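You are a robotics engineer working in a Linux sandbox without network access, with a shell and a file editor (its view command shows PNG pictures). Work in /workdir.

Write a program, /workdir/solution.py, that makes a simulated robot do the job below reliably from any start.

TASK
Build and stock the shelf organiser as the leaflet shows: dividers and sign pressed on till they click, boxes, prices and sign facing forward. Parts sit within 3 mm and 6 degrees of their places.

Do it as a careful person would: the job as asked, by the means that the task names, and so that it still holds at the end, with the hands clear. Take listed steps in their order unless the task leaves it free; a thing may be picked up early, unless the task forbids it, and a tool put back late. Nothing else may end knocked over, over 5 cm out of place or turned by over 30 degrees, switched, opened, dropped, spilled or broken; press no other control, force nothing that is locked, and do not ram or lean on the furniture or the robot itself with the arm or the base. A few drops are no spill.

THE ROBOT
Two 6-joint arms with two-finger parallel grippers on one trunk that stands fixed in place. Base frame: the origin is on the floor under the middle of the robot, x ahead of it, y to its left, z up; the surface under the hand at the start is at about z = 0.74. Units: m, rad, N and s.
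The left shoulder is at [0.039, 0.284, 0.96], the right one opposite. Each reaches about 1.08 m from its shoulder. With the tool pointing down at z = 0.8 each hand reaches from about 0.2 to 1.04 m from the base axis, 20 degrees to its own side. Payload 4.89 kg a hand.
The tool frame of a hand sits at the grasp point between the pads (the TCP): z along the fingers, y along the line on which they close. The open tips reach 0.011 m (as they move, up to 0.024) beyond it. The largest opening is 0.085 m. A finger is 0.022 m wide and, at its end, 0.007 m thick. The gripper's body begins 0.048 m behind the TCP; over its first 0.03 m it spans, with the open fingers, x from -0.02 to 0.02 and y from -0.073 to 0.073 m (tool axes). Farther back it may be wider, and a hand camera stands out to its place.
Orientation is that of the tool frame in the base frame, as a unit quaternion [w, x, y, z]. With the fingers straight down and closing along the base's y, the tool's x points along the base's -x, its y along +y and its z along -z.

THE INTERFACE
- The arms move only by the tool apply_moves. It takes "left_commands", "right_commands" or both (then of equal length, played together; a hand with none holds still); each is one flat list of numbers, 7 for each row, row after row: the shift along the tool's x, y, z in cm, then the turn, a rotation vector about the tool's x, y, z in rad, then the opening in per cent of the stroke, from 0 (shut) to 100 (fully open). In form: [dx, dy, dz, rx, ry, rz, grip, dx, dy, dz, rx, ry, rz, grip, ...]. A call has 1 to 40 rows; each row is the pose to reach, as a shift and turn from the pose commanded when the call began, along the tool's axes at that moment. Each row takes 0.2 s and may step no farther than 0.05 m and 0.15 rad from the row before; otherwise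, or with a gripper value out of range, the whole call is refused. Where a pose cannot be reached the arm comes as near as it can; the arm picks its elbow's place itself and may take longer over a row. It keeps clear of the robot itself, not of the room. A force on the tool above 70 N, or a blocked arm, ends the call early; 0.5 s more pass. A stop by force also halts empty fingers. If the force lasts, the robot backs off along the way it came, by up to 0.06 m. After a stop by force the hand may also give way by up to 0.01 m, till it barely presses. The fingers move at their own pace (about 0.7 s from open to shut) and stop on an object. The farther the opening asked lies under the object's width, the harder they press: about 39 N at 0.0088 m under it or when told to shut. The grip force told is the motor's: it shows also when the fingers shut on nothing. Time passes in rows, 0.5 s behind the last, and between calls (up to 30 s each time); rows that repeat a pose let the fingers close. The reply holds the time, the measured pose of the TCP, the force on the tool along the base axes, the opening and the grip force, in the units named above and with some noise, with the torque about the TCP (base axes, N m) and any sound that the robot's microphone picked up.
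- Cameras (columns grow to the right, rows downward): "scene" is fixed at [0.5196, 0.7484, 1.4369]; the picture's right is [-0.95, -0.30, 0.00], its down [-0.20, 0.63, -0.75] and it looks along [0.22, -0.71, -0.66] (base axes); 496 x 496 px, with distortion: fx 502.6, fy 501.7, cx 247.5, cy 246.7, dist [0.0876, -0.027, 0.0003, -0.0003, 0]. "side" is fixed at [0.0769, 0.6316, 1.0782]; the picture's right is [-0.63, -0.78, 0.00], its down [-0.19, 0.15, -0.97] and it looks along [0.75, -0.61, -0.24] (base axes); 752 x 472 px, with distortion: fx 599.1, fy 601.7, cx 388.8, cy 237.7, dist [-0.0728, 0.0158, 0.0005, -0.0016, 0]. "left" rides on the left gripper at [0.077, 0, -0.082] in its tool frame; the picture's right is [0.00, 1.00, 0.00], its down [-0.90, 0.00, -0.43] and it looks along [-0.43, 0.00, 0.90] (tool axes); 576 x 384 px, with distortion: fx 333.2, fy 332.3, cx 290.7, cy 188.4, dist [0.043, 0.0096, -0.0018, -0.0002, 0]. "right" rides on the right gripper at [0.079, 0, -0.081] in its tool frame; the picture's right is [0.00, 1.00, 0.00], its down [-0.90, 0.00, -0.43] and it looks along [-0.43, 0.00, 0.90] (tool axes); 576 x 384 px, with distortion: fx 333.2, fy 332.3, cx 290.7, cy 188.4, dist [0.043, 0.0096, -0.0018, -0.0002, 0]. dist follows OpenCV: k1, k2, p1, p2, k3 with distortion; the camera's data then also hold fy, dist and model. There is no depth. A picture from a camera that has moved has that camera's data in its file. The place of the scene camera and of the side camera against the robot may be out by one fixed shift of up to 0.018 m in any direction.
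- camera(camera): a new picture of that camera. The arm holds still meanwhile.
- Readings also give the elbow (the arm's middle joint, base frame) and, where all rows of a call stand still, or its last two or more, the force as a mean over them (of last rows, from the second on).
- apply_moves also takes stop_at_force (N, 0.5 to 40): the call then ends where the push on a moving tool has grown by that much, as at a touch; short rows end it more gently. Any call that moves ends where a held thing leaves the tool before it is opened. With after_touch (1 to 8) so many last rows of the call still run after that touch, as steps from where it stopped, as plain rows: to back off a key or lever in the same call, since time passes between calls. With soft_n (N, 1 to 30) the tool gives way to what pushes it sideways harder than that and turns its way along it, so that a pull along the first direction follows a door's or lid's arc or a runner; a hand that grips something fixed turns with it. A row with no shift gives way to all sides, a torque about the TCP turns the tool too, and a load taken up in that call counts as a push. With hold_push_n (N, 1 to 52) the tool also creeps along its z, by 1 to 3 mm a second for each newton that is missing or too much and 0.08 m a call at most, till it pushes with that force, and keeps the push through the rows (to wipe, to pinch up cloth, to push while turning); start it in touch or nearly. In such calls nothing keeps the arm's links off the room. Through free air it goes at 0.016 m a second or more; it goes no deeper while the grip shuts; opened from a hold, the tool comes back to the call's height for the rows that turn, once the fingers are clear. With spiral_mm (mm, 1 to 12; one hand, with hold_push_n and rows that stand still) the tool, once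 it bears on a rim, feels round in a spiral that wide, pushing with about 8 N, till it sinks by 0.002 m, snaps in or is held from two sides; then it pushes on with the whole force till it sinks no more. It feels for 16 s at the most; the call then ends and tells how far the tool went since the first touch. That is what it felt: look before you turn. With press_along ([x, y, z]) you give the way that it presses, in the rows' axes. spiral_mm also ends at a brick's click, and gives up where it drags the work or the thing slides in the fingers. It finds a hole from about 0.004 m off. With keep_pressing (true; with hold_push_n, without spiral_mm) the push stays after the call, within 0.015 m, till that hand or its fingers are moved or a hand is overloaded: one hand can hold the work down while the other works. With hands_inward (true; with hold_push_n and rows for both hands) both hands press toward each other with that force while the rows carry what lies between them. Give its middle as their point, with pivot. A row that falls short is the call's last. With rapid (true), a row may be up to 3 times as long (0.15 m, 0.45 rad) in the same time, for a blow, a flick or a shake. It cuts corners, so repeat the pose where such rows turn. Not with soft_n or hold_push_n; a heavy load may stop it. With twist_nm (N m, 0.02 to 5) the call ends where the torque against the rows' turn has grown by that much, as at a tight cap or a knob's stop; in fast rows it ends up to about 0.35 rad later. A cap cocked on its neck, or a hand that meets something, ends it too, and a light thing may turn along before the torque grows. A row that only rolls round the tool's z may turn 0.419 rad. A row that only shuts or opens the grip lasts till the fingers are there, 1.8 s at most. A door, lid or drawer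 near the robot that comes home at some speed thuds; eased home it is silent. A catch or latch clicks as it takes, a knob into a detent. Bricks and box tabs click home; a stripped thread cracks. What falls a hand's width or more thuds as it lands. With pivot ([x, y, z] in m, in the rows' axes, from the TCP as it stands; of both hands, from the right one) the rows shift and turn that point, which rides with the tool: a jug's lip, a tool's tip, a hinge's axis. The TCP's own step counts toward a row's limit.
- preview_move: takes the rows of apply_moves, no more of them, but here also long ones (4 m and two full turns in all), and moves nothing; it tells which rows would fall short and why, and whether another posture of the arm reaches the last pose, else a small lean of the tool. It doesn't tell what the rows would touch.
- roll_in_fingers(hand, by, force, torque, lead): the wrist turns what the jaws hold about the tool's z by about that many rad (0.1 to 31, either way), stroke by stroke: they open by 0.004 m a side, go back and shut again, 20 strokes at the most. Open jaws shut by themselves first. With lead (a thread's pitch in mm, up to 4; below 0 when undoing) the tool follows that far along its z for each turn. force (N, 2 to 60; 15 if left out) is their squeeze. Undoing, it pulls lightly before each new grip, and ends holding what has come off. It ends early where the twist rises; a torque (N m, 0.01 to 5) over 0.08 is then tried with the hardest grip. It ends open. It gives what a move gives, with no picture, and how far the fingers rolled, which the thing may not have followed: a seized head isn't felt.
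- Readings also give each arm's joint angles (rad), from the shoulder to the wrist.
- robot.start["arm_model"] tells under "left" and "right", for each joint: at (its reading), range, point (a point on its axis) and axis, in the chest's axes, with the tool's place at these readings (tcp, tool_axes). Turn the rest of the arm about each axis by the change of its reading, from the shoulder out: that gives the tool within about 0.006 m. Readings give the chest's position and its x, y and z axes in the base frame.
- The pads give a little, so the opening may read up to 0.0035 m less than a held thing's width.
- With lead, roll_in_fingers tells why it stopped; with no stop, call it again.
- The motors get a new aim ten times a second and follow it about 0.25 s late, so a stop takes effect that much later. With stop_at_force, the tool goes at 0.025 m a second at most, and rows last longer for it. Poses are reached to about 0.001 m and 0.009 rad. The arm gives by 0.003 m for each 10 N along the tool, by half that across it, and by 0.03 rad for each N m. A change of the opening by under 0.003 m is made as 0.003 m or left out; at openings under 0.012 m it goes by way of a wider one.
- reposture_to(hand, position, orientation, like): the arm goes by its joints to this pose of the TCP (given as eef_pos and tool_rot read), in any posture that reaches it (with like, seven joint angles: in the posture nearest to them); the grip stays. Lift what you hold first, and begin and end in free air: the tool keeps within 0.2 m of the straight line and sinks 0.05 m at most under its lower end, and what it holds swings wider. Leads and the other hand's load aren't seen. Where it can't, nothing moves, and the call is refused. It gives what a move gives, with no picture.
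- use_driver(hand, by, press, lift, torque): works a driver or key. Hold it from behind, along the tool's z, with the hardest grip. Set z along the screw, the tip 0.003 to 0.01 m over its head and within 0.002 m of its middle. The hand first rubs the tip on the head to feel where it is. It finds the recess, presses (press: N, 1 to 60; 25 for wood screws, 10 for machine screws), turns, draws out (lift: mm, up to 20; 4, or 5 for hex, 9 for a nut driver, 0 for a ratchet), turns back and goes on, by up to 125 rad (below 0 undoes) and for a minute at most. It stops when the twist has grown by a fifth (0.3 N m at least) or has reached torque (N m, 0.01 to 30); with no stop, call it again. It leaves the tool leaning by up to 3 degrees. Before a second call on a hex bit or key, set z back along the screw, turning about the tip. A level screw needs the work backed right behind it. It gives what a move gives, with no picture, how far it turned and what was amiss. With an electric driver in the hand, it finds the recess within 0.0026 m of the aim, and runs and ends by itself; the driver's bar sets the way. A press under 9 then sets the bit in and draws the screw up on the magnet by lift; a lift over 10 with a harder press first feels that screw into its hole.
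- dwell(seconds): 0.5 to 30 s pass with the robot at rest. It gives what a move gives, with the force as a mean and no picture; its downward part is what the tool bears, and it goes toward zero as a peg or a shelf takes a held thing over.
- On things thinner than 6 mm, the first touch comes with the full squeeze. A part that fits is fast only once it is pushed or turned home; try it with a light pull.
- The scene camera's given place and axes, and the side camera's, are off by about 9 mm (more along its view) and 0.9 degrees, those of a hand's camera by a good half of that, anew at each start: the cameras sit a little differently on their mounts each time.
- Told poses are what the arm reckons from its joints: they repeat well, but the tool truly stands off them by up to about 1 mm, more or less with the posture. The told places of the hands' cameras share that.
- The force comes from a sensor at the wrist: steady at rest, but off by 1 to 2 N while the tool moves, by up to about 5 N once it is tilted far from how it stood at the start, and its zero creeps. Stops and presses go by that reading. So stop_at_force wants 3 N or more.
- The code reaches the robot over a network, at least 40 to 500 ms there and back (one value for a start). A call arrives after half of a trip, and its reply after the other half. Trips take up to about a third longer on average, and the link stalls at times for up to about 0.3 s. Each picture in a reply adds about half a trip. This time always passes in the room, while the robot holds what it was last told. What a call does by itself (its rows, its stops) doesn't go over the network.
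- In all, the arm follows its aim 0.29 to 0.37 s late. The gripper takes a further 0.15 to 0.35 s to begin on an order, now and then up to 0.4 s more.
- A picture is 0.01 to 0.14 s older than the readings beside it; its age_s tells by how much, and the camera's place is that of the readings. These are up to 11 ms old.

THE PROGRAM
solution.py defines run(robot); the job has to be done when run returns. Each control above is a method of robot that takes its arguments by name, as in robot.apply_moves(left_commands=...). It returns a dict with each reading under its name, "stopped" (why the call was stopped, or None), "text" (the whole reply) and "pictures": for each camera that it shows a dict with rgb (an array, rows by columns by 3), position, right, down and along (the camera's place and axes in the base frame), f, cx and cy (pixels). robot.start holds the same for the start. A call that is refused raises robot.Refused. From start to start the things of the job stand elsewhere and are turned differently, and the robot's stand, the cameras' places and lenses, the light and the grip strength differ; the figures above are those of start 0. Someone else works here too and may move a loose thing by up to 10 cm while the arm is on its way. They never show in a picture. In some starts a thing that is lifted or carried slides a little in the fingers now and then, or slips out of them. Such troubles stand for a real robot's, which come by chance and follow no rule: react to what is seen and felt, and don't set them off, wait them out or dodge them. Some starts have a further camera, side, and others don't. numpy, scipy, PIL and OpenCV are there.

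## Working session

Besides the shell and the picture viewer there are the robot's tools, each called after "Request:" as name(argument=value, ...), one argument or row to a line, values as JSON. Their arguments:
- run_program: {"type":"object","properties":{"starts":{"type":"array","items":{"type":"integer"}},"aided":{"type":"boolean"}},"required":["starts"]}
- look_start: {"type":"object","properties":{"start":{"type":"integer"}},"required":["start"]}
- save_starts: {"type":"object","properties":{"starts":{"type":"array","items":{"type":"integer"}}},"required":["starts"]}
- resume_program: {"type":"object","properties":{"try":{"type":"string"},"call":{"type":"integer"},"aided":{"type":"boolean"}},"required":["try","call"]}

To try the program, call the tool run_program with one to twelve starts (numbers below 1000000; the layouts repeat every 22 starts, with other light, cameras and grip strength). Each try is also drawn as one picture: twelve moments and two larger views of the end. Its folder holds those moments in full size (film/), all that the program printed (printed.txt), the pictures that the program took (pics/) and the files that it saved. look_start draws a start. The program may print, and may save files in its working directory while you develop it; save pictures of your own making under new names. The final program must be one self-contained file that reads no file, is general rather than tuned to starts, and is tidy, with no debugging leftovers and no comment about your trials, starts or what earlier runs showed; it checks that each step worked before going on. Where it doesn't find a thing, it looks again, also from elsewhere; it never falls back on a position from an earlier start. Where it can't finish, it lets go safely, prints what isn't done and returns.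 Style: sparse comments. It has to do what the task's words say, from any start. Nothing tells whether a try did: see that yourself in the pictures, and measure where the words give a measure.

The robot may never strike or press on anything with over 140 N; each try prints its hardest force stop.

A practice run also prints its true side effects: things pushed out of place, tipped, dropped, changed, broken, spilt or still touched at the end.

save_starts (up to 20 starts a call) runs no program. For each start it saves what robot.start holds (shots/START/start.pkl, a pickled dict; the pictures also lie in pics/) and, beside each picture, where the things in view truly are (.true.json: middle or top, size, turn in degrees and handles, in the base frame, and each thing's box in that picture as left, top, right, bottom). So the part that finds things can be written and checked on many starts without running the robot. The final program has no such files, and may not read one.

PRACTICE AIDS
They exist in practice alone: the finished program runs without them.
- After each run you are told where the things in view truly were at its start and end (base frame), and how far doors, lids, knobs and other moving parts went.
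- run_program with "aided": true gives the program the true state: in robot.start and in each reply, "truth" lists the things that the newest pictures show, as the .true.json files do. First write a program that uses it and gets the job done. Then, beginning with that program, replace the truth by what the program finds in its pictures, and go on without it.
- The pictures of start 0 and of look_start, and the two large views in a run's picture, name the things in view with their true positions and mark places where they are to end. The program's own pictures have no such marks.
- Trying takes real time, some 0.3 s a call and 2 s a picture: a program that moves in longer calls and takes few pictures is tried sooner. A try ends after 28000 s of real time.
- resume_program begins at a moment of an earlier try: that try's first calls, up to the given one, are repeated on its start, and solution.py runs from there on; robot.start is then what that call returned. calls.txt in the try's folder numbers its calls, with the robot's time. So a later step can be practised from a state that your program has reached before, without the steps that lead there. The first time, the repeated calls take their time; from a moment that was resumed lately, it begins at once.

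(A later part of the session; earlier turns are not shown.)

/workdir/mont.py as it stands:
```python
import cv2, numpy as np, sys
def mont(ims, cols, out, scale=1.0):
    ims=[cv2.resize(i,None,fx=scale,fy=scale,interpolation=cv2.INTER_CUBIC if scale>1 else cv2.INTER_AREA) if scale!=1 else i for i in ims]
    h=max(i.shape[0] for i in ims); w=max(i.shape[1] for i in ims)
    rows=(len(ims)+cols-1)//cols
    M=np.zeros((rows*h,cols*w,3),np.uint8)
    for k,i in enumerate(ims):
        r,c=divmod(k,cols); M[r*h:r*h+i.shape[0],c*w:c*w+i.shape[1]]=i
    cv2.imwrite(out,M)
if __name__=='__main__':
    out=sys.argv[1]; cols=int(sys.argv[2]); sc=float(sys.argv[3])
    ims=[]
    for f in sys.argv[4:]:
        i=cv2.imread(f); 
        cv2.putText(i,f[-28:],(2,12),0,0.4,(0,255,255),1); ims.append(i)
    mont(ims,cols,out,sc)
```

```bash
cd /workdir && ls && wc -l src/* && cat src/a_core.py
```

```text
col.py
crop.py
dv.py
geo.py
lay.py
lib0.py
m1.py
m2.py
m3.py
m4.py
meas.py
mont.py
pics
runs
shots
showv.py
solution.py
src
start0
t1.py
t2.py
t3.py
t4.py
t_kin.py
tmp
  221 src/a_core.py
  171 src/b_shapes.py
  377 src/c_vision.py
  769 total
"""Builds and stocks the shelf organiser with two arms and their hand cameras."""
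import itertools
from collections import namedtuple
from functools import cached_property

import cv2
import numpy as np
from scipy.spatial.transform import Rotation

MM = 0.001
TABLE = 0.74
X, Y, Z = np.eye(3)
rad = np.radians
norm = np.linalg.norm


class Trouble(Exception):
    """A step did not work."""


class Lost(Trouble):
    """The held part has left the fingers."""


# ---------------------------------------------------------------- poses

def frame(rotation=np.eye(3), position=(0, 0, 0)):
    pose = np.eye(4)
    pose[:3, :3], pose[:3, 3] = rotation, position
    return pose


def turn(vector):
    return Rotation.from_rotvec(vector).as_matrix()


def spin(axis, degrees):
    return frame(turn(axis * rad(degrees)))


def shift(*vector):
    return frame(position=np.ravel(vector))


def inv(pose):
    return frame(pose[:3, :3].T, -pose[:3, :3].T @ pose[:3, 3])


def apply(pose, points):
    return np.asarray(points) @ pose[:3, :3].T + pose[:3, 3]


def rotvec(rotation):
    return Rotation.from_matrix(rotation).as_rotvec()


def on_table(x, y, yaw):
    return frame(turn(Z * yaw), (x, y, TABLE))


def apart(a, b):
    return norm(a[:3, 3] - b[:3, 3]), norm(rotvec(a[:3, :3].T @ b[:3, :3]))


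def line(a, b, step, turn_step=0.1):
    distance, angle = apart(a, b)
    count = max(1, int(np.ceil(max(distance / step, angle / turn_step))))
    vector = rotvec(a[:3, :3].T @ b[:3, :3])
    return [frame(a[:3, :3] @ turn(vector * f), a[:3, 3] + f * (b[:3, 3] - a[:3, 3]))
            for f in np.arange(1, count + 1) / count]


DOWN = frame(np.diag([-1.0, 1.0, -1.0]))


# ---------------------------------------------------------------- arm

SHOULDER = np.array([0.06, 0.42, 0.96])
UPPER_ARM, FOREARM, SIDESTEP, WRIST, HAND = 0.425, 0.392, 0.134, 0.1, 0.242
MIRROR = np.diag([1.0, -1.0, 1.0, 1.0])
STROKE = 0.085


def mirrored(side, poses):
    return poses if side == "left" else MIRROR @ poses @ MIRROR


def dot(a, b):
    return (a * b).sum(-1)


def inverse_kinematics(side, poses):
    """Heading, shoulder, elbow, wrist pitch, wrist lean and roll for each pose; and the stretch."""
    poses = mirrored(side, np.asarray(poses))
    tool = poses[..., :3, 2]
    centre = poses[..., :3, 3] - HAND * tool - SHOULDER
    radius = np.maximum(np.hypot(centre[..., 0], centre[..., 1]), 0.14)
    heading = np.arctan2(centre[..., 1], centre[..., 0]) + np.arcsin(SIDESTEP / radius)
    ahead = np.stack([np.cos(heading), np.sin(heading), 0 * heading], -1)
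    lean = np.arcsin(np.clip(dot(tool, np.cross(Z, ahead)), -1, 1))
    pitch = np.arctan2(-dot(tool, ahead), -tool[..., 2])
    link = np.cos(pitch)[..., None] * ahead - np.sin(pitch)[..., None] * Z
    out, up = dot(centre - WRIST * link, ahead), centre[..., 2] - WRIST * link[..., 2]
    stretch = np.hypot(out, up)
    elbow = np.arccos(np.clip((stretch ** 2 - UPPER_ARM ** 2 - FOREARM ** 2)
                              / (2 * UPPER_ARM * FOREARM), -1, 1))
    shoulder = np.arctan2(out, up) - np.arctan2(FOREARM * np.sin(elbow),
                                                UPPER_ARM + FOREARM * np.cos(elbow))
    roll = np.arctan2(dot(np.cross(link, poses[..., :3, 0]), tool), -dot(link, poses[..., :3, 0]))
    return np.stack([heading, shoulder, elbow, pitch, lean, roll], -1), stretch


def forward_kinematics(side, joints):
    """Tool poses, and the elbow's and the wrist's centres."""
    heading, shoulder, elbow, pitch, lean, roll = np.moveaxis(joints[..., None], -2, 0)
    ahead = np.cos(heading) * X + np.sin(heading) * Y
    across = np.cross(Z, ahead)
    knee = SHOULDER + UPPER_ARM * (np.sin(shoulder) * ahead + np.cos(shoulder) * Z)
    wrist = knee + FOREARM * (np.sin(shoulder + elbow) * ahead + np.cos(shoulder + elbow) * Z)
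    link = np.cos(pitch) * ahead - np.sin(pitch) * Z
    tool = -np.cos(lean) * (np.sin(pitch) * ahead + np.cos(pitch) * Z) + np.sin(lean) * across
    first = -np.cos(roll) * link + np.sin(roll) * np.cross(tool, link)
    bend = wrist - SIDESTEP * across
    poses = np.zeros(joints.shape[:-1] + (4, 4))
    poses[..., :3, :] = np.stack([first, np.cross(tool, first), tool,
                                  bend + WRIST * link + HAND * tool], -1)
    poses[..., 3, 3] = 1
    centres = np.stack([knee, wrist, bend, bend + WRIST * link], -2)
    return mirrored(side, poses), centres * (1, 1 if side == "left" else -1, 1)


def reachable(joints, stretch, limit=0.803):
    return ((stretch < limit) & (stretch > 0.25) & (abs(joints[..., 5]) < 2.95)
            & (abs(joints[..., 4]) < 1.15) & (joints[..., 3] < 1.15) & (joints[..., 3] > -1.5))


def fingertip(gap):
    """How far the fingertips reach beyond the TCP."""
    return 0.0245 - 0.0135 * (max(gap, 0.0) / STROKE) ** 2.5


class Arm:
    def __init__(self, robot, side):
        self.robot, self.side = robot, side
        self.opening = STROKE
        self.held = None
        self.mount, self.tint = np.eye(4), None
        self.read(robot.start)
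        self.aim = self.pose

    def read(self, reply):
        w, x, y, z = reply[self.side + "_tool_rot"]
        self.pose = frame(Rotation.from_quat([x, y, z, w]).as_matrix(), reply[self.side + "_eef_pos"])
        self.gap = reply[self.side + "_finger_gap"]
        self.squeeze = reply[self.side + "_grasp_force"]
        self.force = np.array(reply[self.side + "_ft_force"])
        self.reply = reply

    @property
    def joints(self):
        return inverse_kinematics(self.side, self.aim)[0]

    def play(self, poses, rest=0, **options):
        """Runs through the poses; tells why the arm stopped early, if it did."""
        poses = list(poses) + [poses[-1]] * rest
        while poses:
            rows, origin = [], inv(self.aim)
            while poses and len(rows) < 40:
                step = origin @ poses[0]
                vector = rotvec(step[:3, :3])
                if rows and norm(vector) > 2.7:
                    break
                rows.append([*(100 * step[:3, 3]), *vector, 100 * self.opening / STROKE])
                last = poses.pop(0)
            commands = {self.side + "_commands": np.round(rows, 5).ravel().tolist()}
            self.read(self.robot.apply_moves(**commands, **options))
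            stopped = self.reply["stopped"]
            distance, angle = apart(self.pose, last)
            adrift = stopped or "hold_push_n" in options or distance > 0.008 or angle > 0.06
            self.aim = self.pose if adrift else last
            if stopped:
                return stopped
        return None

    def slide(self, goal, step=0.02, rest=0, **options):
        return self.play(line(self.aim, goal, step), rest, **options)

    def grip(self, opening):
        self.opening = float(np.clip(opening, 0, STROKE))
        self.play([self.aim], rest=1)

    def settle(self, goal):
        """Takes out what is left between the measured pose and the goal."""
        for _ in range(3):
            distance, angle = apart(self.pose, goal)
            if distance < 0.25 * MM and angle < 0.002:
                break
            self.slide(goal @ inv(self.pose) @ self.aim, step=0.01, rest=2)

    def follow(self, waypoints, rest=2):
        """Moves through joint waypoints, easing in and out."""
        joints = np.concatenate([np.linspace(a, b, 80) for a, b in zip(waypoints, waypoints[1:])])
        poses = forward_kinematics(self.side, joints)[0]
        turns = Rotation.from_matrix(poses[:-1, :3, :3].transpose(0, 2, 1) @ poses[1:, :3, :3])
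        pace = np.maximum(norm(np.diff(poses[:, :3, 3], axis=0), axis=1) / 0.042,
                          turns.magnitude() / 0.135)
        elapsed = np.r_[0, np.cumsum(pace + 1e-9)]
        weights = np.r_[0.4, np.ones(int(np.ceil(elapsed[-1]))), 0.4]
        times = np.cumsum(weights) / weights.sum() * elapsed[-1]
        rows = np.stack([np.interp(times, elapsed, column) for column in joints.T], -1)
        return self.play(list(forward_kinematics(self.side, rows)[0]), rest)


CAMERA = frame(np.array([[0, 1, 0], [-0.9026, 0, -0.4305], [-0.4305, 0, 0.9026]]).T, (0.078, 0, -0.0815))
CAMERA[:3, :3] = Rotation.from_matrix(CAMERA[:3, :3]).as_matrix()


def looking_at(target, azimuth, elevation, distance, roll=0):
    """The tool pose whose camera looks at the target; angles in degrees."""
    camera = spin(Z, azimuth) @ spin(Y, elevation - 90) @ frame(np.array([Y, X, -Z]).T) @ spin(Z, roll)
    return shift(target) @ camera @ shift(0, 0, -distance) @ inv(CAMERA)
```

```bash
cd /workdir && cat src/b_shapes.py
```

```text
# ---------------------------------------------------------------- shapes

TAN, WOOD, ORANGE, PINK, RED, TEAL, WHITE, DARK = (1 << k for k in range(8))
LANES = {PINK: -85, TEAL: 0, ORANGE: 85}
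COLOUR_NAMES = {PINK: "pink", TEAL: "teal", ORANGE: "orange"}
CORNERS = np.array(list(itertools.product((-1, 1), repeat=3)))
UPRIGHT, OVERTURNED = np.eye(4), spin(X, 180)
ON_FACE = [spin(X, 90), spin(X, -90)]
ON_SIDE = [spin(Y, 90), spin(Y, -90)]


class Solid(namedtuple("Solid", "centre axes half")):
    """A set of oriented blocks."""

    @staticmethod
    def of(blocks):
        limits = np.sort(np.reshape(blocks, (-1, 3, 2)) * MM)
        return Solid(limits.mean(2), np.tile(np.eye(3), (len(limits), 1, 1)), np.diff(limits)[..., 0] / 2)

    @staticmethod
    def join(solids):
        return Solid(*(np.concatenate(field) for field in zip(Solid.of([]), *solids)))

    def at(self, pose):
        return Solid(apply(pose, self.centre), pose[:3, :3] @ self.axes, self.half)

    def grown(self, margin):
        return Solid(self.centre, self.axes, self.half + margin)

    def only(self, chosen):
        return Solid(*(field[chosen] for field in self))

    def corners(self):
        return self.centre[:, None] + (CORNERS * self.half[:, None]) @ self.axes.transpose(0, 2, 1)

    def local(self, points):
        return (points - self.centre[:, None]) @ self.axes

    def distance(self, points):
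        """From each block to each point."""
        return norm(np.maximum(abs(self.local(points)) - self.half[:, None], 0), axis=2)

    def hides(self, points, eye):
        middle = points.mean(0)
        sight = np.linspace(middle, eye, 12)
        slack = norm(points - middle, axis=1).max() + norm(eye - middle) / 20
        near = self.only(self.distance(sight).min(1) < slack)
        start, half = near.local(points), near.half[:, None]
        way = near.local(eye[None]) - start + 1e-12
        a, b = (-half - start) / way, (half - start) / way
        enter, leave = np.minimum(a, b).max(2), np.maximum(a, b).min(2)
        return ((enter < leave) & (leave > 0) & (enter < 1)).any(0)


def both(x0, x1, *rest):
    return [(x0, x1, *rest), (-x1, -x0, *rest)]


def edge_samples(solid, spacing):
    """Points on the blocks' edges, each with its edge's direction and the corner that it is on."""
    samples = []
    for centre, _, half in zip(*solid):
        for axis in np.flatnonzero(half):
            way, count = np.eye(3)[axis], max(2, round(2 * half[axis] / spacing))
            for corner in np.unique(np.where(half > 0, CORNERS, 1) * (1 - way), axis=0):
                samples += [(centre + (corner + f * way) * half, way, corner)
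                            for f in (2 * np.arange(count) + 1) / count - 1]
    return np.reshape(samples, (-1, 3, 3))


def lattice(centre, half, spacing):
    counts = np.maximum(np.round(2 * half / spacing), 1)
    return centre + half * np.array(list(itertools.product(*((2 * np.arange(n) + 1) / n - 1 for n in counts))))


class Shape:
    """Blocks (x0, x1, y0, y1, z0, z1) in mm, z up from the foot and the front toward -y.

    Marks are (rectangle, colour) that tell the front; colour None is any but the part's own.
    Lines and studs are further rectangles that show. Bevelled edges show only as a silhouette.
    """

    def __init__(self, name, blocks, rests=(UPRIGHT,), marks=(), lines=(), studs=(), bevelled=False, two_faced=False):
        self.name, self.rests = name, rests
        self.solid = Solid.of(blocks)
        self.vertices = self.solid.corners().reshape(-1, 3)
        low, high = self.vertices.min(0), self.vertices.max(0)
        self.centre, self.size = (low + high) / 2, high - low
        self.radius = norm(self.size) / 2
        self.hull = Solid.of(np.c_[low, high] / MM)
        self.alike = [UPRIGHT, spin(Z, 180)] if two_faced else [UPRIGHT]
        spacing = max(2 * MM, self.radius / 30)
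        edges = edge_samples(self.solid, spacing)
        filled = sum((self.solid.distance(edges[:, 0] + 0.3 * MM * corner) == 0).any(0) * 1 for corner in CORNERS)
        edges = np.r_[edges[filled == 2], edge_samples(Solid.of(list(studs)), spacing)]
        edges[:, 2] *= bevelled
        drawn = edge_samples(Solid.of(list(lines)), spacing) * [[1], [1], [0]]
        self.edges, self.ways, self.rims = np.r_[edges, drawn].transpose(1, 0, 2)
        self.skin = np.concatenate([lattice(centre + sign * half * axis, half * (1 - axis), 2.5 * spacing)
                                    for centre, _, half in zip(*self.solid)
                                    for axis in np.eye(3) for sign in (-1, 1)])
        patches = Solid.of([patch for patch, _ in marks])
        self.marks = [(lattice(centre, half, 3 * MM), np.sign(centre - self.centre) * (half == 0), colour)
                      for centre, half, (_, colour) in zip(patches.centre, patches.half, marks)]

    def resting(self, rest, x, y, yaw, floor=TABLE):
        """The pose that has the part's middle over x, y."""
        middle, lowest = apply(rest, self.centre), min(0, apply(rest, self.vertices)[:, 2].min())
        return shift(x, y, floor) @ frame(turn(Z * yaw)) @ shift(-middle[0], -middle[1], -lowest) @ rest


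DIVIDER_X = (-127.5, -42.5, 42.5, 127.5)
DECK = 12
STRIPS = [((x - 24.2, x + 24.2, -88.4, -81.0, DECK, DECK), colour) for colour, x in LANES.items()]
STUDS = ([(x - 2.3, x + 2.3, y - 5.7, y + 5.7, 20, 20) for x in DIVIDER_X for y in (-50, 14)]
         + both(64.3, 75.7, 69.7, 74.3, 20, 20))
PRICE = (-22, 22, -7, -7, 7, 29)

BASE = Shape("base", [(-145, 145, -90, 90, 1.7, DECK - 1.2)], marks=STRIPS, lines=[s for s, _ in STRIPS],
             studs=STUDS, bevelled=True)
DIVIDER = Shape("divider", [(-50, 50, -10, 10, 0, 13), (-50, 50, -2, 2, 0, 46), *both(49, 52.8, -10, 10, 0, 48),
                            *both(59.2, 63, -10, 10, 0, 48), *both(50, 62, -5, 5, 0, 48)],
                [UPRIGHT, ON_FACE[0], OVERTURNED], two_faced=True)
BACK_STOP = Shape("back stop", [(-37, 37, -2.5, 2.5, 0, 85)], ON_FACE[:1], two_faced=True)
FRONT_STOP = Shape("front stop", [(-37, 37, -2.5, 2.5, 0, 64)], ON_FACE[:1], two_faced=True)
CLIP = Shape("price clip", [(-26, 26, -7, 7, 26, 36), (-26, 26, -7, -3, 0, 36), (-26, 26, 3, 7, 0, 36)],
             [UPRIGHT, *ON_FACE, OVERTURNED, *ON_SIDE], marks=[(PRICE, None)])
BOX = Shape("box", [(-27, 27, -22, 22, 0, 120)], [UPRIGHT, *ON_FACE, *ON_SIDE, OVERTURNED],
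            marks=[((-16, 16, 22, 22, 11, 25), None)])
SIGN = Shape("sign", [(-100, 100, -14, 14, 0, 16), *both(78.5, 92, -2.7, 2.7, 0, 127), (-100, 100, -2, 2, 126, 180)],
             [UPRIGHT, spin(X, 93.7), spin(X, -93.7)], marks=[((-95, 95, -2, -2, 130, 176), RED)])
RACK = Shape("rack", [(-100, 100, -64, 64, 0, 20)], two_faced=True)
LEAFLET = Shape("leaflet", [(-215, 215, 0, 3, 3, 305)], [spin(X, -30.5)])
FOOTPRINTS = {SIGN: Shape("foot", [(-100, 100, -14, 14, 0, 16)]), LEAFLET: Shape("foot", [(-215, 215, 0, 60, 0, 6)])}
SLOTS = [shift(x * MM, y * MM, 4 * MM) for x in (-52, 52) for y in (-45, 0, 45)]


class Part:
    def __init__(self, shape, colour, pose=None):
        self.shape, self.colour, self.pose = shape, colour, pose
        self.place = None

    def __str__(self):
        return f"{COLOUR_NAMES.get(self.colour, '')} {self.shape.name}".strip()

    def at(self, pose):
        return Part(self.shape, self.colour, pose)

    @property
    def middle(self):
        return apply(self.pose, self.shape.centre)

    @property
    def solid(self):
        return self.shape.solid.at(self.pose)


def solid_of(parts):
    return Solid.join(part.solid for part in parts)


def fingers(gap):
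    inner, tip = gap / 2 / MM, fingertip(gap) / MM
    blocks = [(-11, 11, inner, inner + 7, tip - 38, tip), (-13.5, 13.5, inner + 1, inner + 14, tip - 40, tip - 7),
              (-19, 19, inner, inner + 34, tip - 60, tip - 38), (-19, 19, 0, max(64, inner + 34), -100, tip - 60)]
    return Solid.of(blocks + [(x0, x1, -y1, -y0, z0, z1) for x0, x1, y0, y1, z0, z1 in blocks])


HAND_BODY = Solid.of([(-38, 38, -38, 38, -215, -100), (-57, -30, -20, 20, -128, -90), (30, 112, -25, 25, -130, -78)])
```

```bash
cd /workdir && cat src/c_vision.py
```

```text
# ---------------------------------------------------------------- pictures

class View:
    """One picture of a hand camera, freed of distortion."""

    def __init__(self, arm, picture):
        self.arm, self.tool, self.gap = arm, arm.pose, arm.gap
        self.lens = np.array([[picture["f"], 0, picture["cx"]], [0, picture["fy"], picture["cy"]], [0, 0, 1]])
        axes = np.array([picture["right"], picture["down"], picture["along"]]).T
        self.told = frame(Rotation.from_matrix(axes).as_matrix(), picture["position"])
        height, width = picture["rgb"].shape[:2]
        u, v = cv2.initUndistortRectifyMap(self.lens, np.array(picture["dist"], float), None, self.lens,
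                                           (width, height), cv2.CV_32FC1)
        self.inside = (u > 2) & (v > 2) & (u < width - 3) & (v < height - 3)
        self.image = cv2.GaussianBlur(cv2.remap(picture["rgb"].astype(np.float32), u, v, cv2.INTER_CUBIC,
                                                borderMode=cv2.BORDER_REPLICATE), (0, 0), 0.6)

    @property
    def camera(self):
        return self.told @ self.arm.mount

    @property
    def matrix(self):
        return self.lens @ inv(self.camera)[:3]

    def project(self, points):
        matrix = self.matrix
        rays = points @ matrix[:, :3].T + matrix[:, 3]
        depth = np.maximum(rays[..., 2:], 0.005)
        return rays[..., :2] / depth, depth

    def chroma(self):
        red, green, blue = np.moveaxis(np.log(cv2.GaussianBlur(self.image, (0, 0), 0.7).clip(0) + 4), 2, 0)
        return red - green, (red + green) / 2 - blue, (red + green + blue) / 3

    @cached_property
    def colours(self):
        """The colour classes of each pixel, taken against the table's colour."""
        red, yellow, light = self.chroma()
        red, yellow = red - self.arm.tint[0], yellow - self.arm.tint[1]
        rosy = red - 0.42 * yellow
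        tan = (abs(yellow) < 0.08) & (abs(rosy) < 0.05)
        light -= np.percentile(light[tan], 70) if tan.mean() > 0.03 else np.percentile(light, 90)
        plain = (yellow < -0.05) & (abs(rosy) < 0.1)
        classes = {TAN: tan & (light > -0.7), WOOD: (yellow > 0.11) & (yellow < 0.5) & (abs(rosy) < 0.1),
                   ORANGE: (yellow > 0.2) & (rosy < 0.15), PINK: (rosy > 0.11) & (red < 0.48) & (yellow < 0.15),
                   RED: (red > 0.48) & (rosy > 0.3), TEAL: (red < -0.2) & (rosy < -0.13),
                   WHITE: plain & (light > -0.35), DARK: (light < -0.5) & (yellow < 0.11) & (abs(rosy) < 0.12)}
        return sum(mask * np.uint8(bit) for bit, mask in classes.items())

    def uncovered(self, solid):
        """The pixels that show neither the fingers nor the solid."""
        mask = self.inside.astype(np.uint8)
        blocks = Solid.join([solid, fingers(self.gap).grown(2 * MM).at(self.tool)])
        for outline, depth in zip(*self.project(blocks.corners())):
            if depth.max() > 0.02:
                cv2.fillConvexPoly(mask, cv2.convexHull(outline.clip(-2e4, 2e4).round().astype(np.int32)), 0)
        return mask

    def sees(self, points, solid):
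        pixels, depth = self.project(points)
        seen = (depth[:, 0] > 0.02) & (pixels > 8).all(1) & (pixels < np.array(self.inside.shape[::-1]) - 9).all(1)
        seen[seen] = self.pick(self.inside, pixels[seen])
        if seen.any():
            blocks = Solid.join([solid.grown(-0.2 * MM), fingers(self.gap).grown(1.5 * MM).at(self.tool)])
            seen[seen] = ~blocks.hides(points[seen], self.camera[:3, 3])
        return seen

    @staticmethod
    def pick(image, pixels):
        return image[tuple(pixels.round().astype(int).T[::-1])]

    def from_above(self, image, corner, cell, size, height):
        """The image as it falls on a level grid whose rows run along y."""
        plane = np.array([[cell, 0, corner[0]], [0, cell, corner[1]], [0, 0, height], [0, 0, 1]])
        matrix = self.matrix @ plane
        ahead = matrix[2, 0] * np.arange(size[0]) + matrix[2, 1] * np.arange(size[1])[:, None] + matrix[2, 2] > 0.03
        level = cv2.warpPerspective(image, matrix, tuple(size), flags=cv2.INTER_LINEAR | cv2.WARP_INVERSE_MAP)
        return level * ahead[..., None]

    def over(self, table):
        """The pixels whose rays end on the table."""
        cell = 4 * MM
        size = (2 * table.half[0, :2] / cell).astype(int) - 2
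        corner = table.centre[0] - table.axes[0] @ np.r_[(size - 1) * cell / 2, -table.half[0, 2]]
        plane = np.r_[np.c_[table.axes[0, :, :2] * cell, corner], [Z]]
        return cv2.warpPerspective(np.ones(size[::-1], np.uint8), self.matrix @ plane, self.inside.shape[::-1],
                                   flags=cv2.INTER_NEAREST)


def table_tint(views):
    """The table's chroma: the commonest one that is not grey and lies at the table's height."""
    samples = []
    for view in views:
        level = view.from_above(np.dstack(view.chroma()), (0.65, -0.5), 0.005, (80, 200), TABLE).reshape(-1, 3)
        samples.append(level[level[:, 2] > np.median(view.chroma()[2]), :2])
    samples = np.concatenate(samples)
    tint = np.median(samples, 0)
    for _ in range(5):
        tint = samples[norm(samples - tint, axis=1) < 0.05].mean(0)
    return tint


# ---------------------------------------------------------------- fitting parts to edges

class Outline:
    """The edge points of a part that a view shows; pull is their shift in pixels per metre."""

    def __init__(self, part, view, others):
        shape, points = part.shape, apply(part.pose, part.shape.edges)
        sight = apply(inv(part.pose), view.camera[:3, 3]) - shape.edges
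        seen = (sight * shape.rims + shape.ways).prod(1) <= 0
        seen[seen] = view.sees(points[seen], Solid.join([others, part.solid]))
        pixels, depth = view.project(points[seen])
        matrix = view.matrix[:, :3]
        slope = (matrix[:2] - pixels[..., None] * matrix[2]) / depth[..., None]
        along = (slope @ (shape.ways[seen] @ part.pose[:3, :3].T)[..., None])[..., 0]
        length = norm(along, axis=1)
        keep = length * depth[:, 0] > 60
        self.view, self.points, self.pixels = view, points[seen][keep], pixels[keep]
        self.along = along[keep] / length[keep, None]
        self.normal = self.along[:, ::-1] * (-1, 1)
        self.pull = (self.normal[:, None] @ slope[keep])[:, 0]

    def __len__(self):
        return len(self.points)

    def jacobian(self, pivot):
        return np.c_[self.pull @ pivot[:3, :3], np.cross(self.points - pivot[:3, 3], self.pull) @ pivot[:3, :3]]

    def contrast(self, offsets):
        """The strength of the colour step at all but the outermost offsets along the normals."""
        grid = (self.pixels[:, None, None] + offsets[..., None, None] * self.normal[:, None, None]
                + np.array([-1.5, 0, 1.5])[:, None] * self.along[:, None, None]).astype(np.float32)
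        profile = cv2.remap(self.view.image, grid.reshape(len(self), -1, 2), None, cv2.INTER_LINEAR,
                            borderMode=cv2.BORDER_REPLICATE).reshape(len(self), -1, 3, 3).mean(2)
        return norm(profile[:, 2:] - profile[:, :-2], axis=2) * 140 / (profile.mean((1, 2))[:, None] + 40)

    def nearest(self, width):
        """The offset to the likeliest edge within the width, and its weight."""
        offsets = np.arange(-width - 1, width + 1.01, 0.5)
        strength = self.contrast(offsets[None])
        peak = (strength[:, 1:-1] >= strength[:, :-2]) & (strength[:, 1:-1] > strength[:, 2:])
        merit = peak * np.sqrt(strength[:, 1:-1]) * np.exp(-(offsets[2:-2] / width) ** 2)
        best, rows = merit.argmax(1), np.arange(len(self))
        left, middle, right = (strength[rows, best + k] for k in range(3))
        offset = offsets[best + 2] + 0.25 * (left - right) / np.minimum(left - 2 * middle + right, -1e-6)
        return offset, peak.any(1) * np.clip((middle - 3) / 8, 0, 1)


def outlines(part, views, others):
    return [outline for outline in (Outline(part, view, others) for view in views) if len(outline)]


def twist(vector):
    return frame(turn(vector[3:]), vector[:3])


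def robust_step(jacobian, offset, weight, width, spread, drift):
    step = np.zeros(len(spread))
    stiffness = 1 / np.maximum(spread, 1e-7) ** 2
    for scale in (1, 0.5, 0.3, 0.2, 0.2, 0.2):
        weighted = jacobian.T * weight / (1 + ((offset - jacobian @ step) / (scale * width)) ** 2)
        step = np.linalg.solve(weighted @ jacobian + np.diag(stiffness), weighted @ offset - stiffness * drift)
    return step


def sweep(found, pivot, reach):
    """The twist within reach that lays the outlines on the most edges."""
    wide = np.argsort(-reach * np.r_[1, 1, 1, [0.04] * 3])[:3]
    twists = np.zeros((13 ** 3, 6))
    twists[:, wide] = np.array(list(itertools.product(np.linspace(-1, 1, 13), repeat=3))) * reach[wide]
    score = np.zeros(len(twists))
    for outline in found:
        jacobian = outline.jacobian(pivot)
        spacing = np.maximum(abs(jacobian) @ reach / 20, 0.7)
        strength = outline.contrast(np.arange(-21, 22) * spacing[:, None])
        merit = (strength / (strength + 15))[::2]
        index = np.rint((jacobian / spacing[:, None])[::2] @ twists.T).astype(int) + 20
        score += np.take_along_axis(merit, index.clip(0, 40), 1).sum(0)
    return twists[score.argmax()]


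def sliding(mm, degrees):
    return np.array([mm * MM, mm * MM, 0, 0, 0, rad(degrees)])


def fit(part, views, others, reach, pivot=None):
    """Moves the part onto the edges in the views, by a twist about the pivot within about reach."""
    pivot = shift(part.middle) if pivot is None else pivot
    start, total = part.pose, np.zeros(6)
    for stage in ("wide", "narrow", 3, 2, 1.5):
        found = outlines(part, views, others)
        if not found:
            return
        moved = shift(pivot[:3, :3] @ total[:3]) @ pivot
        if stage in ("wide", "narrow"):
            total += sweep(found, moved, reach if stage == "wide" else reach / 4)
        else:
            offset, weight = np.concatenate([outline.nearest(stage) for outline in found], 1)
            jacobian = np.concatenate([outline.jacobian(moved) for outline in found])
            total += robust_step(jacobian, offset, weight, stage, reach / 2, total)
        part.pose = pivot @ twist(total) @ inv(pivot) @ start


def support(part, views, others):
    """The share of the part's visible edges that the views show where they should be."""
    found = outlines(part, views, others)
    if not found:
        return 0.0
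    offset, weight = np.concatenate([outline.nearest(2) for outline in found], 1)
    return (np.minimum(2 * weight, 1) * (abs(offset) < 1)).sum() / (len(offset) + 10)


def tally(part, points, colour, views, others):
    """How many of the part's points show the colour, and how many show at all."""
    points, solid = apply(part.pose, points), Solid.join([others, part.solid])
    hits = count = 0
    for view in views:
        seen = points[view.sees(points, solid)]
        if len(seen):
            pixels = view.project(seen)[0]
            first = np.unique((pixels / 2).round(), axis=0, return_index=True)[1]
            hits += np.count_nonzero(view.pick(view.colours, pixels[first]) & colour)
            count += len(first)
    return hits, count


def hue(part, views, others):
    hits, count = tally(part, part.shape.skin, part.colour, views, others)
    return hits / (count + 3)


def likeness(part, views, others):
    return support(part, views, others) * min(1, hue(part, views, others) / 0.4)


def marking(part, views, others):
    """Above zero where the marks show, below zero where they should and do not."""
    total = 0
    for points, normal, colour in part.shape.marks:
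        sights = [apply(inv(part.pose), view.camera[:3, 3]) - points.mean(0) for view in views]
        square = [view for view, sight in zip(views, sights) if sight @ normal > 0.25 * norm(sight)]
        hits, count = tally(part, points, colour or part.colour, square, others)
        total += (hits if colour else count - hits) - 0.4 * count
    return total


def turned(part, degrees, axis=Z):
    return part.at(shift(part.middle) @ spin(axis, degrees) @ shift(-part.middle) @ part.pose)


def facing(part, views, others):
    """Turns the part's front the way that its marks say; tells how clearly they do."""
    other = turned(part, 180)
    lead = marking(part, views, others) - marking(other, views, others)
    if lead < 0:
        part.pose = other.pose
    return abs(lead)


def calibrate(arm, base, views):
    """Finds how the hand's camera sits on its mount, together with the base's pose."""
    nothing = Solid.of([])
    spread = np.r_[[0.01] * 3, [0.01] * 3, sliding(20, 5)]
    for width in (24, 20, 16, 12, 8, 6, 4, 3, 2, 2):
        found, pivot = outlines(base, views, nothing), shift(base.middle)
        offset, weight = np.concatenate([outline.nearest(width) for outline in found], 1)
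        jacobian = np.concatenate([np.c_[-o.jacobian(o.view.camera), o.jacobian(pivot)] for o in found])
        step = robust_step(jacobian, offset, weight, width, spread, 0)
        arm.mount = arm.mount @ twist(step[:6])
        base.pose = pivot @ twist(step[6:]) @ inv(pivot) @ base.pose
    return support(base, views, nothing)


# ---------------------------------------------------------------- finding parts

SURE, PLAUSIBLE = 0.78, 0.55


def evidence(views, colour, masks, corner, cell, size, heights):
    """For each height, the share of the views that see the colour at each cell."""
    total = np.zeros((len(heights), size[1], size[0], 2), np.float32)
    for view, mask in zip(views, masks):
        image = np.dstack([(view.colours & colour > 0) * mask, mask]).astype(np.float32)
        for level, height in zip(total, heights):
            level += view.from_above(image, corner, cell, size, height)
    return total[..., 0] / (total[..., 1] + 0.3)


def proposals(part, rest, views, masks, area, count):
    """Resting poses where the part's colour fills its shape and not the space round it."""
    shape = part.shape
    if shape in FOOTPRINTS and rest is shape.rests[0]:
        return [pose @ rest for pose in proposals(Part(FOOTPRINTS[shape], part.colour), UPRIGHT, views, masks, area, count)]
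    cell = float(np.clip(shape.radius / 18, 3 * MM, 8 * MM))
    corner = np.array(area[0]) - shape.radius
    size = ((np.array(area[1]) + shape.radius - corner) / cell).astype(int)
    top = np.ptp(apply(rest, shape.vertices)[:, 2])
    heights = TABLE + np.r_[np.array([0.1, 0.4, 0.7, 0.97]) * top, top + 3 * cell]
    levels = evidence(views, part.colour, masks, corner, cell, size, heights) ** 2
    span = int(shape.radius / cell) + 5
    steps = np.arange(-span, span + 1) * cell
    points = np.stack(np.meshgrid(heights, steps, steps, indexing="ij")[::-1], -1)
    best, yaws = np.full(size[::-1], -1.0), np.zeros(size[::-1])
    headings = (-180, 180 if shape is SIGN else 0)
    for yaw in rad(np.arange(*headings, 6)):
        gaps = shape.solid.at(shape.resting(rest, 0, 0, yaw)).distance(points.reshape(-1, 3)).min(0)
        body, halo = gaps < cell / 2, (gaps > 1.5 * cell) & (gaps < 4 * cell)
        kernels = (body / body.sum() - halo / halo.sum()).reshape(points.shape[:3]).astype(np.float32)
        score = sum(cv2.filter2D(level, -1, kernel, borderType=cv2.BORDER_CONSTANT)
                    for level, kernel in zip(levels, kernels))
        yaws[score > best] = yaw
        best = np.maximum(best, score)
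    poses, rim = [], int(shape.radius / cell)
    best[:rim], best[-rim:], best[:, :rim], best[:, -rim:] = -1, -1, -1, -1
    for _ in range(count):
        row, column = np.unravel_index(best.argmax(), best.shape)
        if best[row, column] < 0.08:
            break
        poses.append(shape.resting(rest, *(corner + cell * np.array([column, row])), yaws[row, column]))
        cv2.circle(best, (int(column), int(row)), int(0.4 * shape.radius / cell) + 1, -1, -1)
    return poses


def best_views(part, views, others, count=6):
    def merit(view):
        return len(Outline(part, view, others)) / norm(view.camera[:3, 3] - part.middle)
    return sorted(views, key=merit)[-count:]


def variants(part):
    """The poses that colour alone does not tell apart."""
    if part.shape is LEAFLET:
        return [part.at(part.pose @ shift(0.04 * k, 0, 0)) for k in (0, 1, -1, 2, -2, 3, -3)]
    turns = {BOX: (0, 90, 15, -15, 30, -30, 45, -45, 60, -60, 75, -75), DIVIDER: (0, 180, 10, -10, 170, 190),
             CLIP: (0, 15, -15)}
    return [turned(part, degrees) for degrees in turns.get(part.shape, (0,))]


def search(part, views, others, table, area, rests, wanted=1):
    """Up to so many parts like this one fitted within the area, with their scores, the best first."""
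    masks = [view.uncovered(others.grown(1.5 * MM)) for view in views]
    if part.colour & (WHITE | DARK):
        masks = [mask * view.over(table) for mask, view in zip(masks, views)]
    reach = sliding(max(8, 0.1 * part.shape.radius / MM), 7)
    found = []
    for rest in rests:
        for pose in proposals(part, rest, views, masks, area, wanted + (7 if part.shape is LEAFLET else 2)):
            if sum(score > SURE for score, _ in found) >= wanted:
                break
            near = best_views(part.at(pose), views, others)
            for guess in variants(part.at(pose)):
                fit(guess, near, others, reach)
                score = likeness(guess, near, others)
                rivals = [entry for entry in found if entry[1].solid.distance(guess.middle[None]).min() < 0.02]
                if all(score > entry[0] for entry in rivals):
                    found = [entry for entry in found if entry not in rivals] + [(score, guess)]
                if score > SURE or score < 0.1:
                    break
    return sorted(found, key=lambda entry: -entry[0])[:wanted]


def find_table(views):
    corner, cell = np.array([0.3, -1.2]), 0.006
    masks = [view.uncovered(Solid.of([])) for view in views]
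    level = evidence(views, TAN, masks, corner, cell, (250, 400), [TABLE])[0]
    tan = cv2.morphologyEx((level > 0.4).astype(np.uint8), cv2.MORPH_OPEN, np.ones((3, 3)))
    patches = [patch for patch in cv2.findContours(tan, cv2.RETR_EXTERNAL, cv2.CHAIN_APPROX_SIMPLE)[0]
               if cv2.contourArea(patch) * cell ** 2 > 0.01]
    if not patches:
        raise Trouble("the table is not in sight")
    centre, size, angle = cv2.minAreaRect(np.concatenate(patches))
    return Solid(np.r_[corner + cell * np.array(centre), TABLE - 0.02][None], spin(Z, angle)[None, :3, :3],
                 np.r_[cell * np.array(size) / 2, 0.02][None])
```

```bash
cd /workdir && cat dv.py t3.py tmp/survey.py lay.py
```

```text
import glob,pickle,time,sys,types
for f in sorted(glob.glob('src/[a-y]_*.py')): exec(compile(open(f).read(),f,'exec'))
from mont import mont
from lay import truth
def load(f):
    arms={s:types.SimpleNamespace(side=s,mount=np.eye(4),tint=None) for s in('left','right')}; out=[]
    for v in pickle.load(open(f,'rb')):
        a=arms[v['side']]; a.pose=v['tool']; a.gap=v['gap']; p=dict(v['pic']); p['rgb']=cv2.imdecode(p['png'],1)
        w=View(a,p); w.tag=v['tag']; out.append(w)
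    return arms,out
def draw(v,parts,sc=1.5,others=None):
    im=cv2.resize(np.uint8(v.image.clip(0,255)[...,::-1]),None,fx=sc,fy=sc,interpolation=cv2.INTER_CUBIC)
    for p in parts:
        o=Outline(p,v,solid_of([q for q in parts if q is not p]) if others is None else others)
        for u in o.pixels: cv2.circle(im,tuple(np.round((u+.5)*sc-.5).astype(int)),1 if sc>2 else 0,(0,255,0),-1)
    return im
PAL={TAN:(120,170,200),WOOD:(20,80,130),ORANGE:(0,140,255),PINK:(200,130,255),RED:(0,0,255),TEAL:(160,160,0),WHITE:(255,255,255),DARK:(60,0,0)}
def classes(v):
    im=np.full(v.image.shape,110,np.uint8)
    for k,c in PAL.items(): im[v.colours&k>0]=c
    im[v.uncovered(Solid.of([]))==0]//=2
    return im
def yaw(T): return np.degrees(np.arctan2(T[1,0],T[0,0]))
def desc(T,shape): return f"{apply(T,shape.centre).round(4)} yaw {yaw(T):.1f} up {T[2,:3].round(2)}"
SH={s.name:s for s in(BASE,DIVIDER,BACK_STOP,FRONT_STOP,CLIP,BOX,SIGN,RACK,LEAFLET)}
def scene(s):
    arms,V=load(f'runs/009_start{s}/views.pkl'); cal,P,tb=pickle.load(open(f'tmp/parts{s}.pkl','rb'))
    for k,a in arms.items(): a.mount,a.tint=cal[k]
    return arms,V,[Part(SH[n],c,p) for n,c,p in P],Solid(*tb)
from dv import *
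ims=[]
for s in eval(sys.argv[1]):
    arms,V=load(f'runs/009_start{s}/views.pkl'); cal,bp=pickle.load(open(f'tmp/cal{s}.pkl','rb')); t0=time.time()
    for k,a in arms.items():
        a.mount,a.tint=cal[k]; base=Part(BASE,DARK,bp); calibrate(a,base,[v for v in V if v.arm is a])
    table=find_table(V); c=table.corners()[0,:,:2]; area=(c.min(0),c.max(0))
    parts=[base]; T=truth(s); out=[]
    for shape,colour,n,rests in [(LEAFLET,WHITE|DARK|ORANGE|PINK|TEAL,1,1),(SIGN,DARK|RED,1,1),(RACK,WOOD,1,1),(BOX,PINK,2,1),(BOX,TEAL,2,1),(BOX,ORANGE,2,1),(DIVIDER,WHITE,4,2),(CLIP,PINK,1,1),(CLIP,TEAL,1,1),(CLIP,ORANGE,1,1)]:
        p=Part(shape,colour); r=search(p,V,solid_of(parts),table,(area[0]+.12,area[1]-.12) if shape is LEAFLET else area,shape.rests[:rests],n)
        got=[]
        for su,q in r:
            dup=any(norm(q.middle-g.middle)<.035 for g in got)
            if len(got)<n and not dup: got.append(q); out.append(f'{shape.name[:3]} {su:.2f}')
            elif su>.45: out.append(f'({su:.2f})')
        parts+=got
        ims+=[draw(best_views(q,V,solid_of(parts[:-len(got)]),1)[0],[q],1) for su,q in r if q in got and su<.7 and shape is not RACK]
    print(s,round(time.time()-t0,1),' '.join(out)); out=[]
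    for p in parts[1:]:
        o=solid_of([q for q in parts if q is not p]); fit(p,best_views(p,V,o),o,sliding(3,3))
        if p.shape.marks:
            f=facing(p,V,o)
            if p.shape is SIGN: out.append(f'sign {f:.0f} {yaw(p.pose):.0f}'); continue
            t=min([t for t in T if p.shape.name in t['name']],key=lambda t:norm(p.middle-t['centre']))
            out.append(f"{norm((p.middle-t['centre'])[:2])*1000:.0f},{(yaw(p.pose)-t['yaw']+180)%360-180:.0f},f{f:.0f}")
    print('   ',' '.join(out), 'leaf',parts[1].pose[:2,3].round(3),round(yaw(parts[1].pose)),np.round(area,2).ravel())
    pickle.dump(({k:(a.mount,a.tint) for k,a in arms.items()},[(p.shape.name,p.colour,p.pose) for p in parts],tuple(table)),open(f'tmp/parts{s}.pkl','wb'))

import pickle
def run(robot):
    arms={s:Arm(robot,s) for s in('left','right')}
    base=np.array([t['centre'] for t in robot.start['truth'] if 'base' in t['name']][0]) if any('base' in t['name'] for t in robot.start['truth']) else np.array([.85,.03,.75])
    out=[]
    def go(a,pose,tag=None):
        j,st=inverse_kinematics(a.side,pose)
        if not reachable(j,st): print('unreach',a.side,tag,j.round(2),st); return
        s=a.follow([a.joints,j],rest=3)
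        d,an=apart(a.pose,pose)
        if s or d>0.001: print(a.side,tag,s,round(d*1000,2),round(an,4))
        if tag:
            p=dict(robot.camera(camera=a.side)['pictures'][a.side]); p['png']=cv2.imencode('.png',p.pop('rgb'))[1]
            out.append(dict(side=a.side,tag=tag,pic=p,tool=a.pose,gap=a.gap,aim=pose))
    for s,k in(('left',1),('right',-1)): go(arms[s],shift(.55,.6*k,1.1)@DOWN)
    for s,k in(('left',1),('right',-1)):
        a=arms[s]
        for x,y in((.62,.6),(.82,.6),(.82,.35),(.62,.35),(.62,.1),(.8,.1)): go(a,shift(x,y*k,1.08)@DOWN,'survey')
        h=np.degrees(np.arctan2(base[1]-.42*k,base[0]-.06))
        for az,el,ro in((-35,55,-70),(0,55,-100),(0,55,0),(0,55,100),(35,55,70)): go(a,looking_at(base,h+az,el,.42,ro),'cal')
        go(a,shift(.55,.6*k,1.1)@DOWN)
    pickle.dump(out,open('views.pkl','wb'))
import json,glob,numpy as np
def truth(s):
    T={}
    for f in glob.glob(f'shots/{s}/pics/*.true.json'):
        for t in json.load(open(f))['things']: T[(t['name'],tuple(t['centre']))]=t
    return list(T.values())
if __name__=='__main__':
    for s in range(22):
        T=truth(s); b=[t for t in T if 'base' in t['name']][0]
        print(s,'base',b['centre'][:2],b['yaw'],'n',len(T),'far',[(t['name'][:1]+t['name'].split()[-1][0],*np.round(t['centre'][:2],2).tolist()) for t in T if min(np.hypot(t['centre'][0]-.06,t['centre'][1]-k*.42) for k in(1,-1))>0.92])
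```

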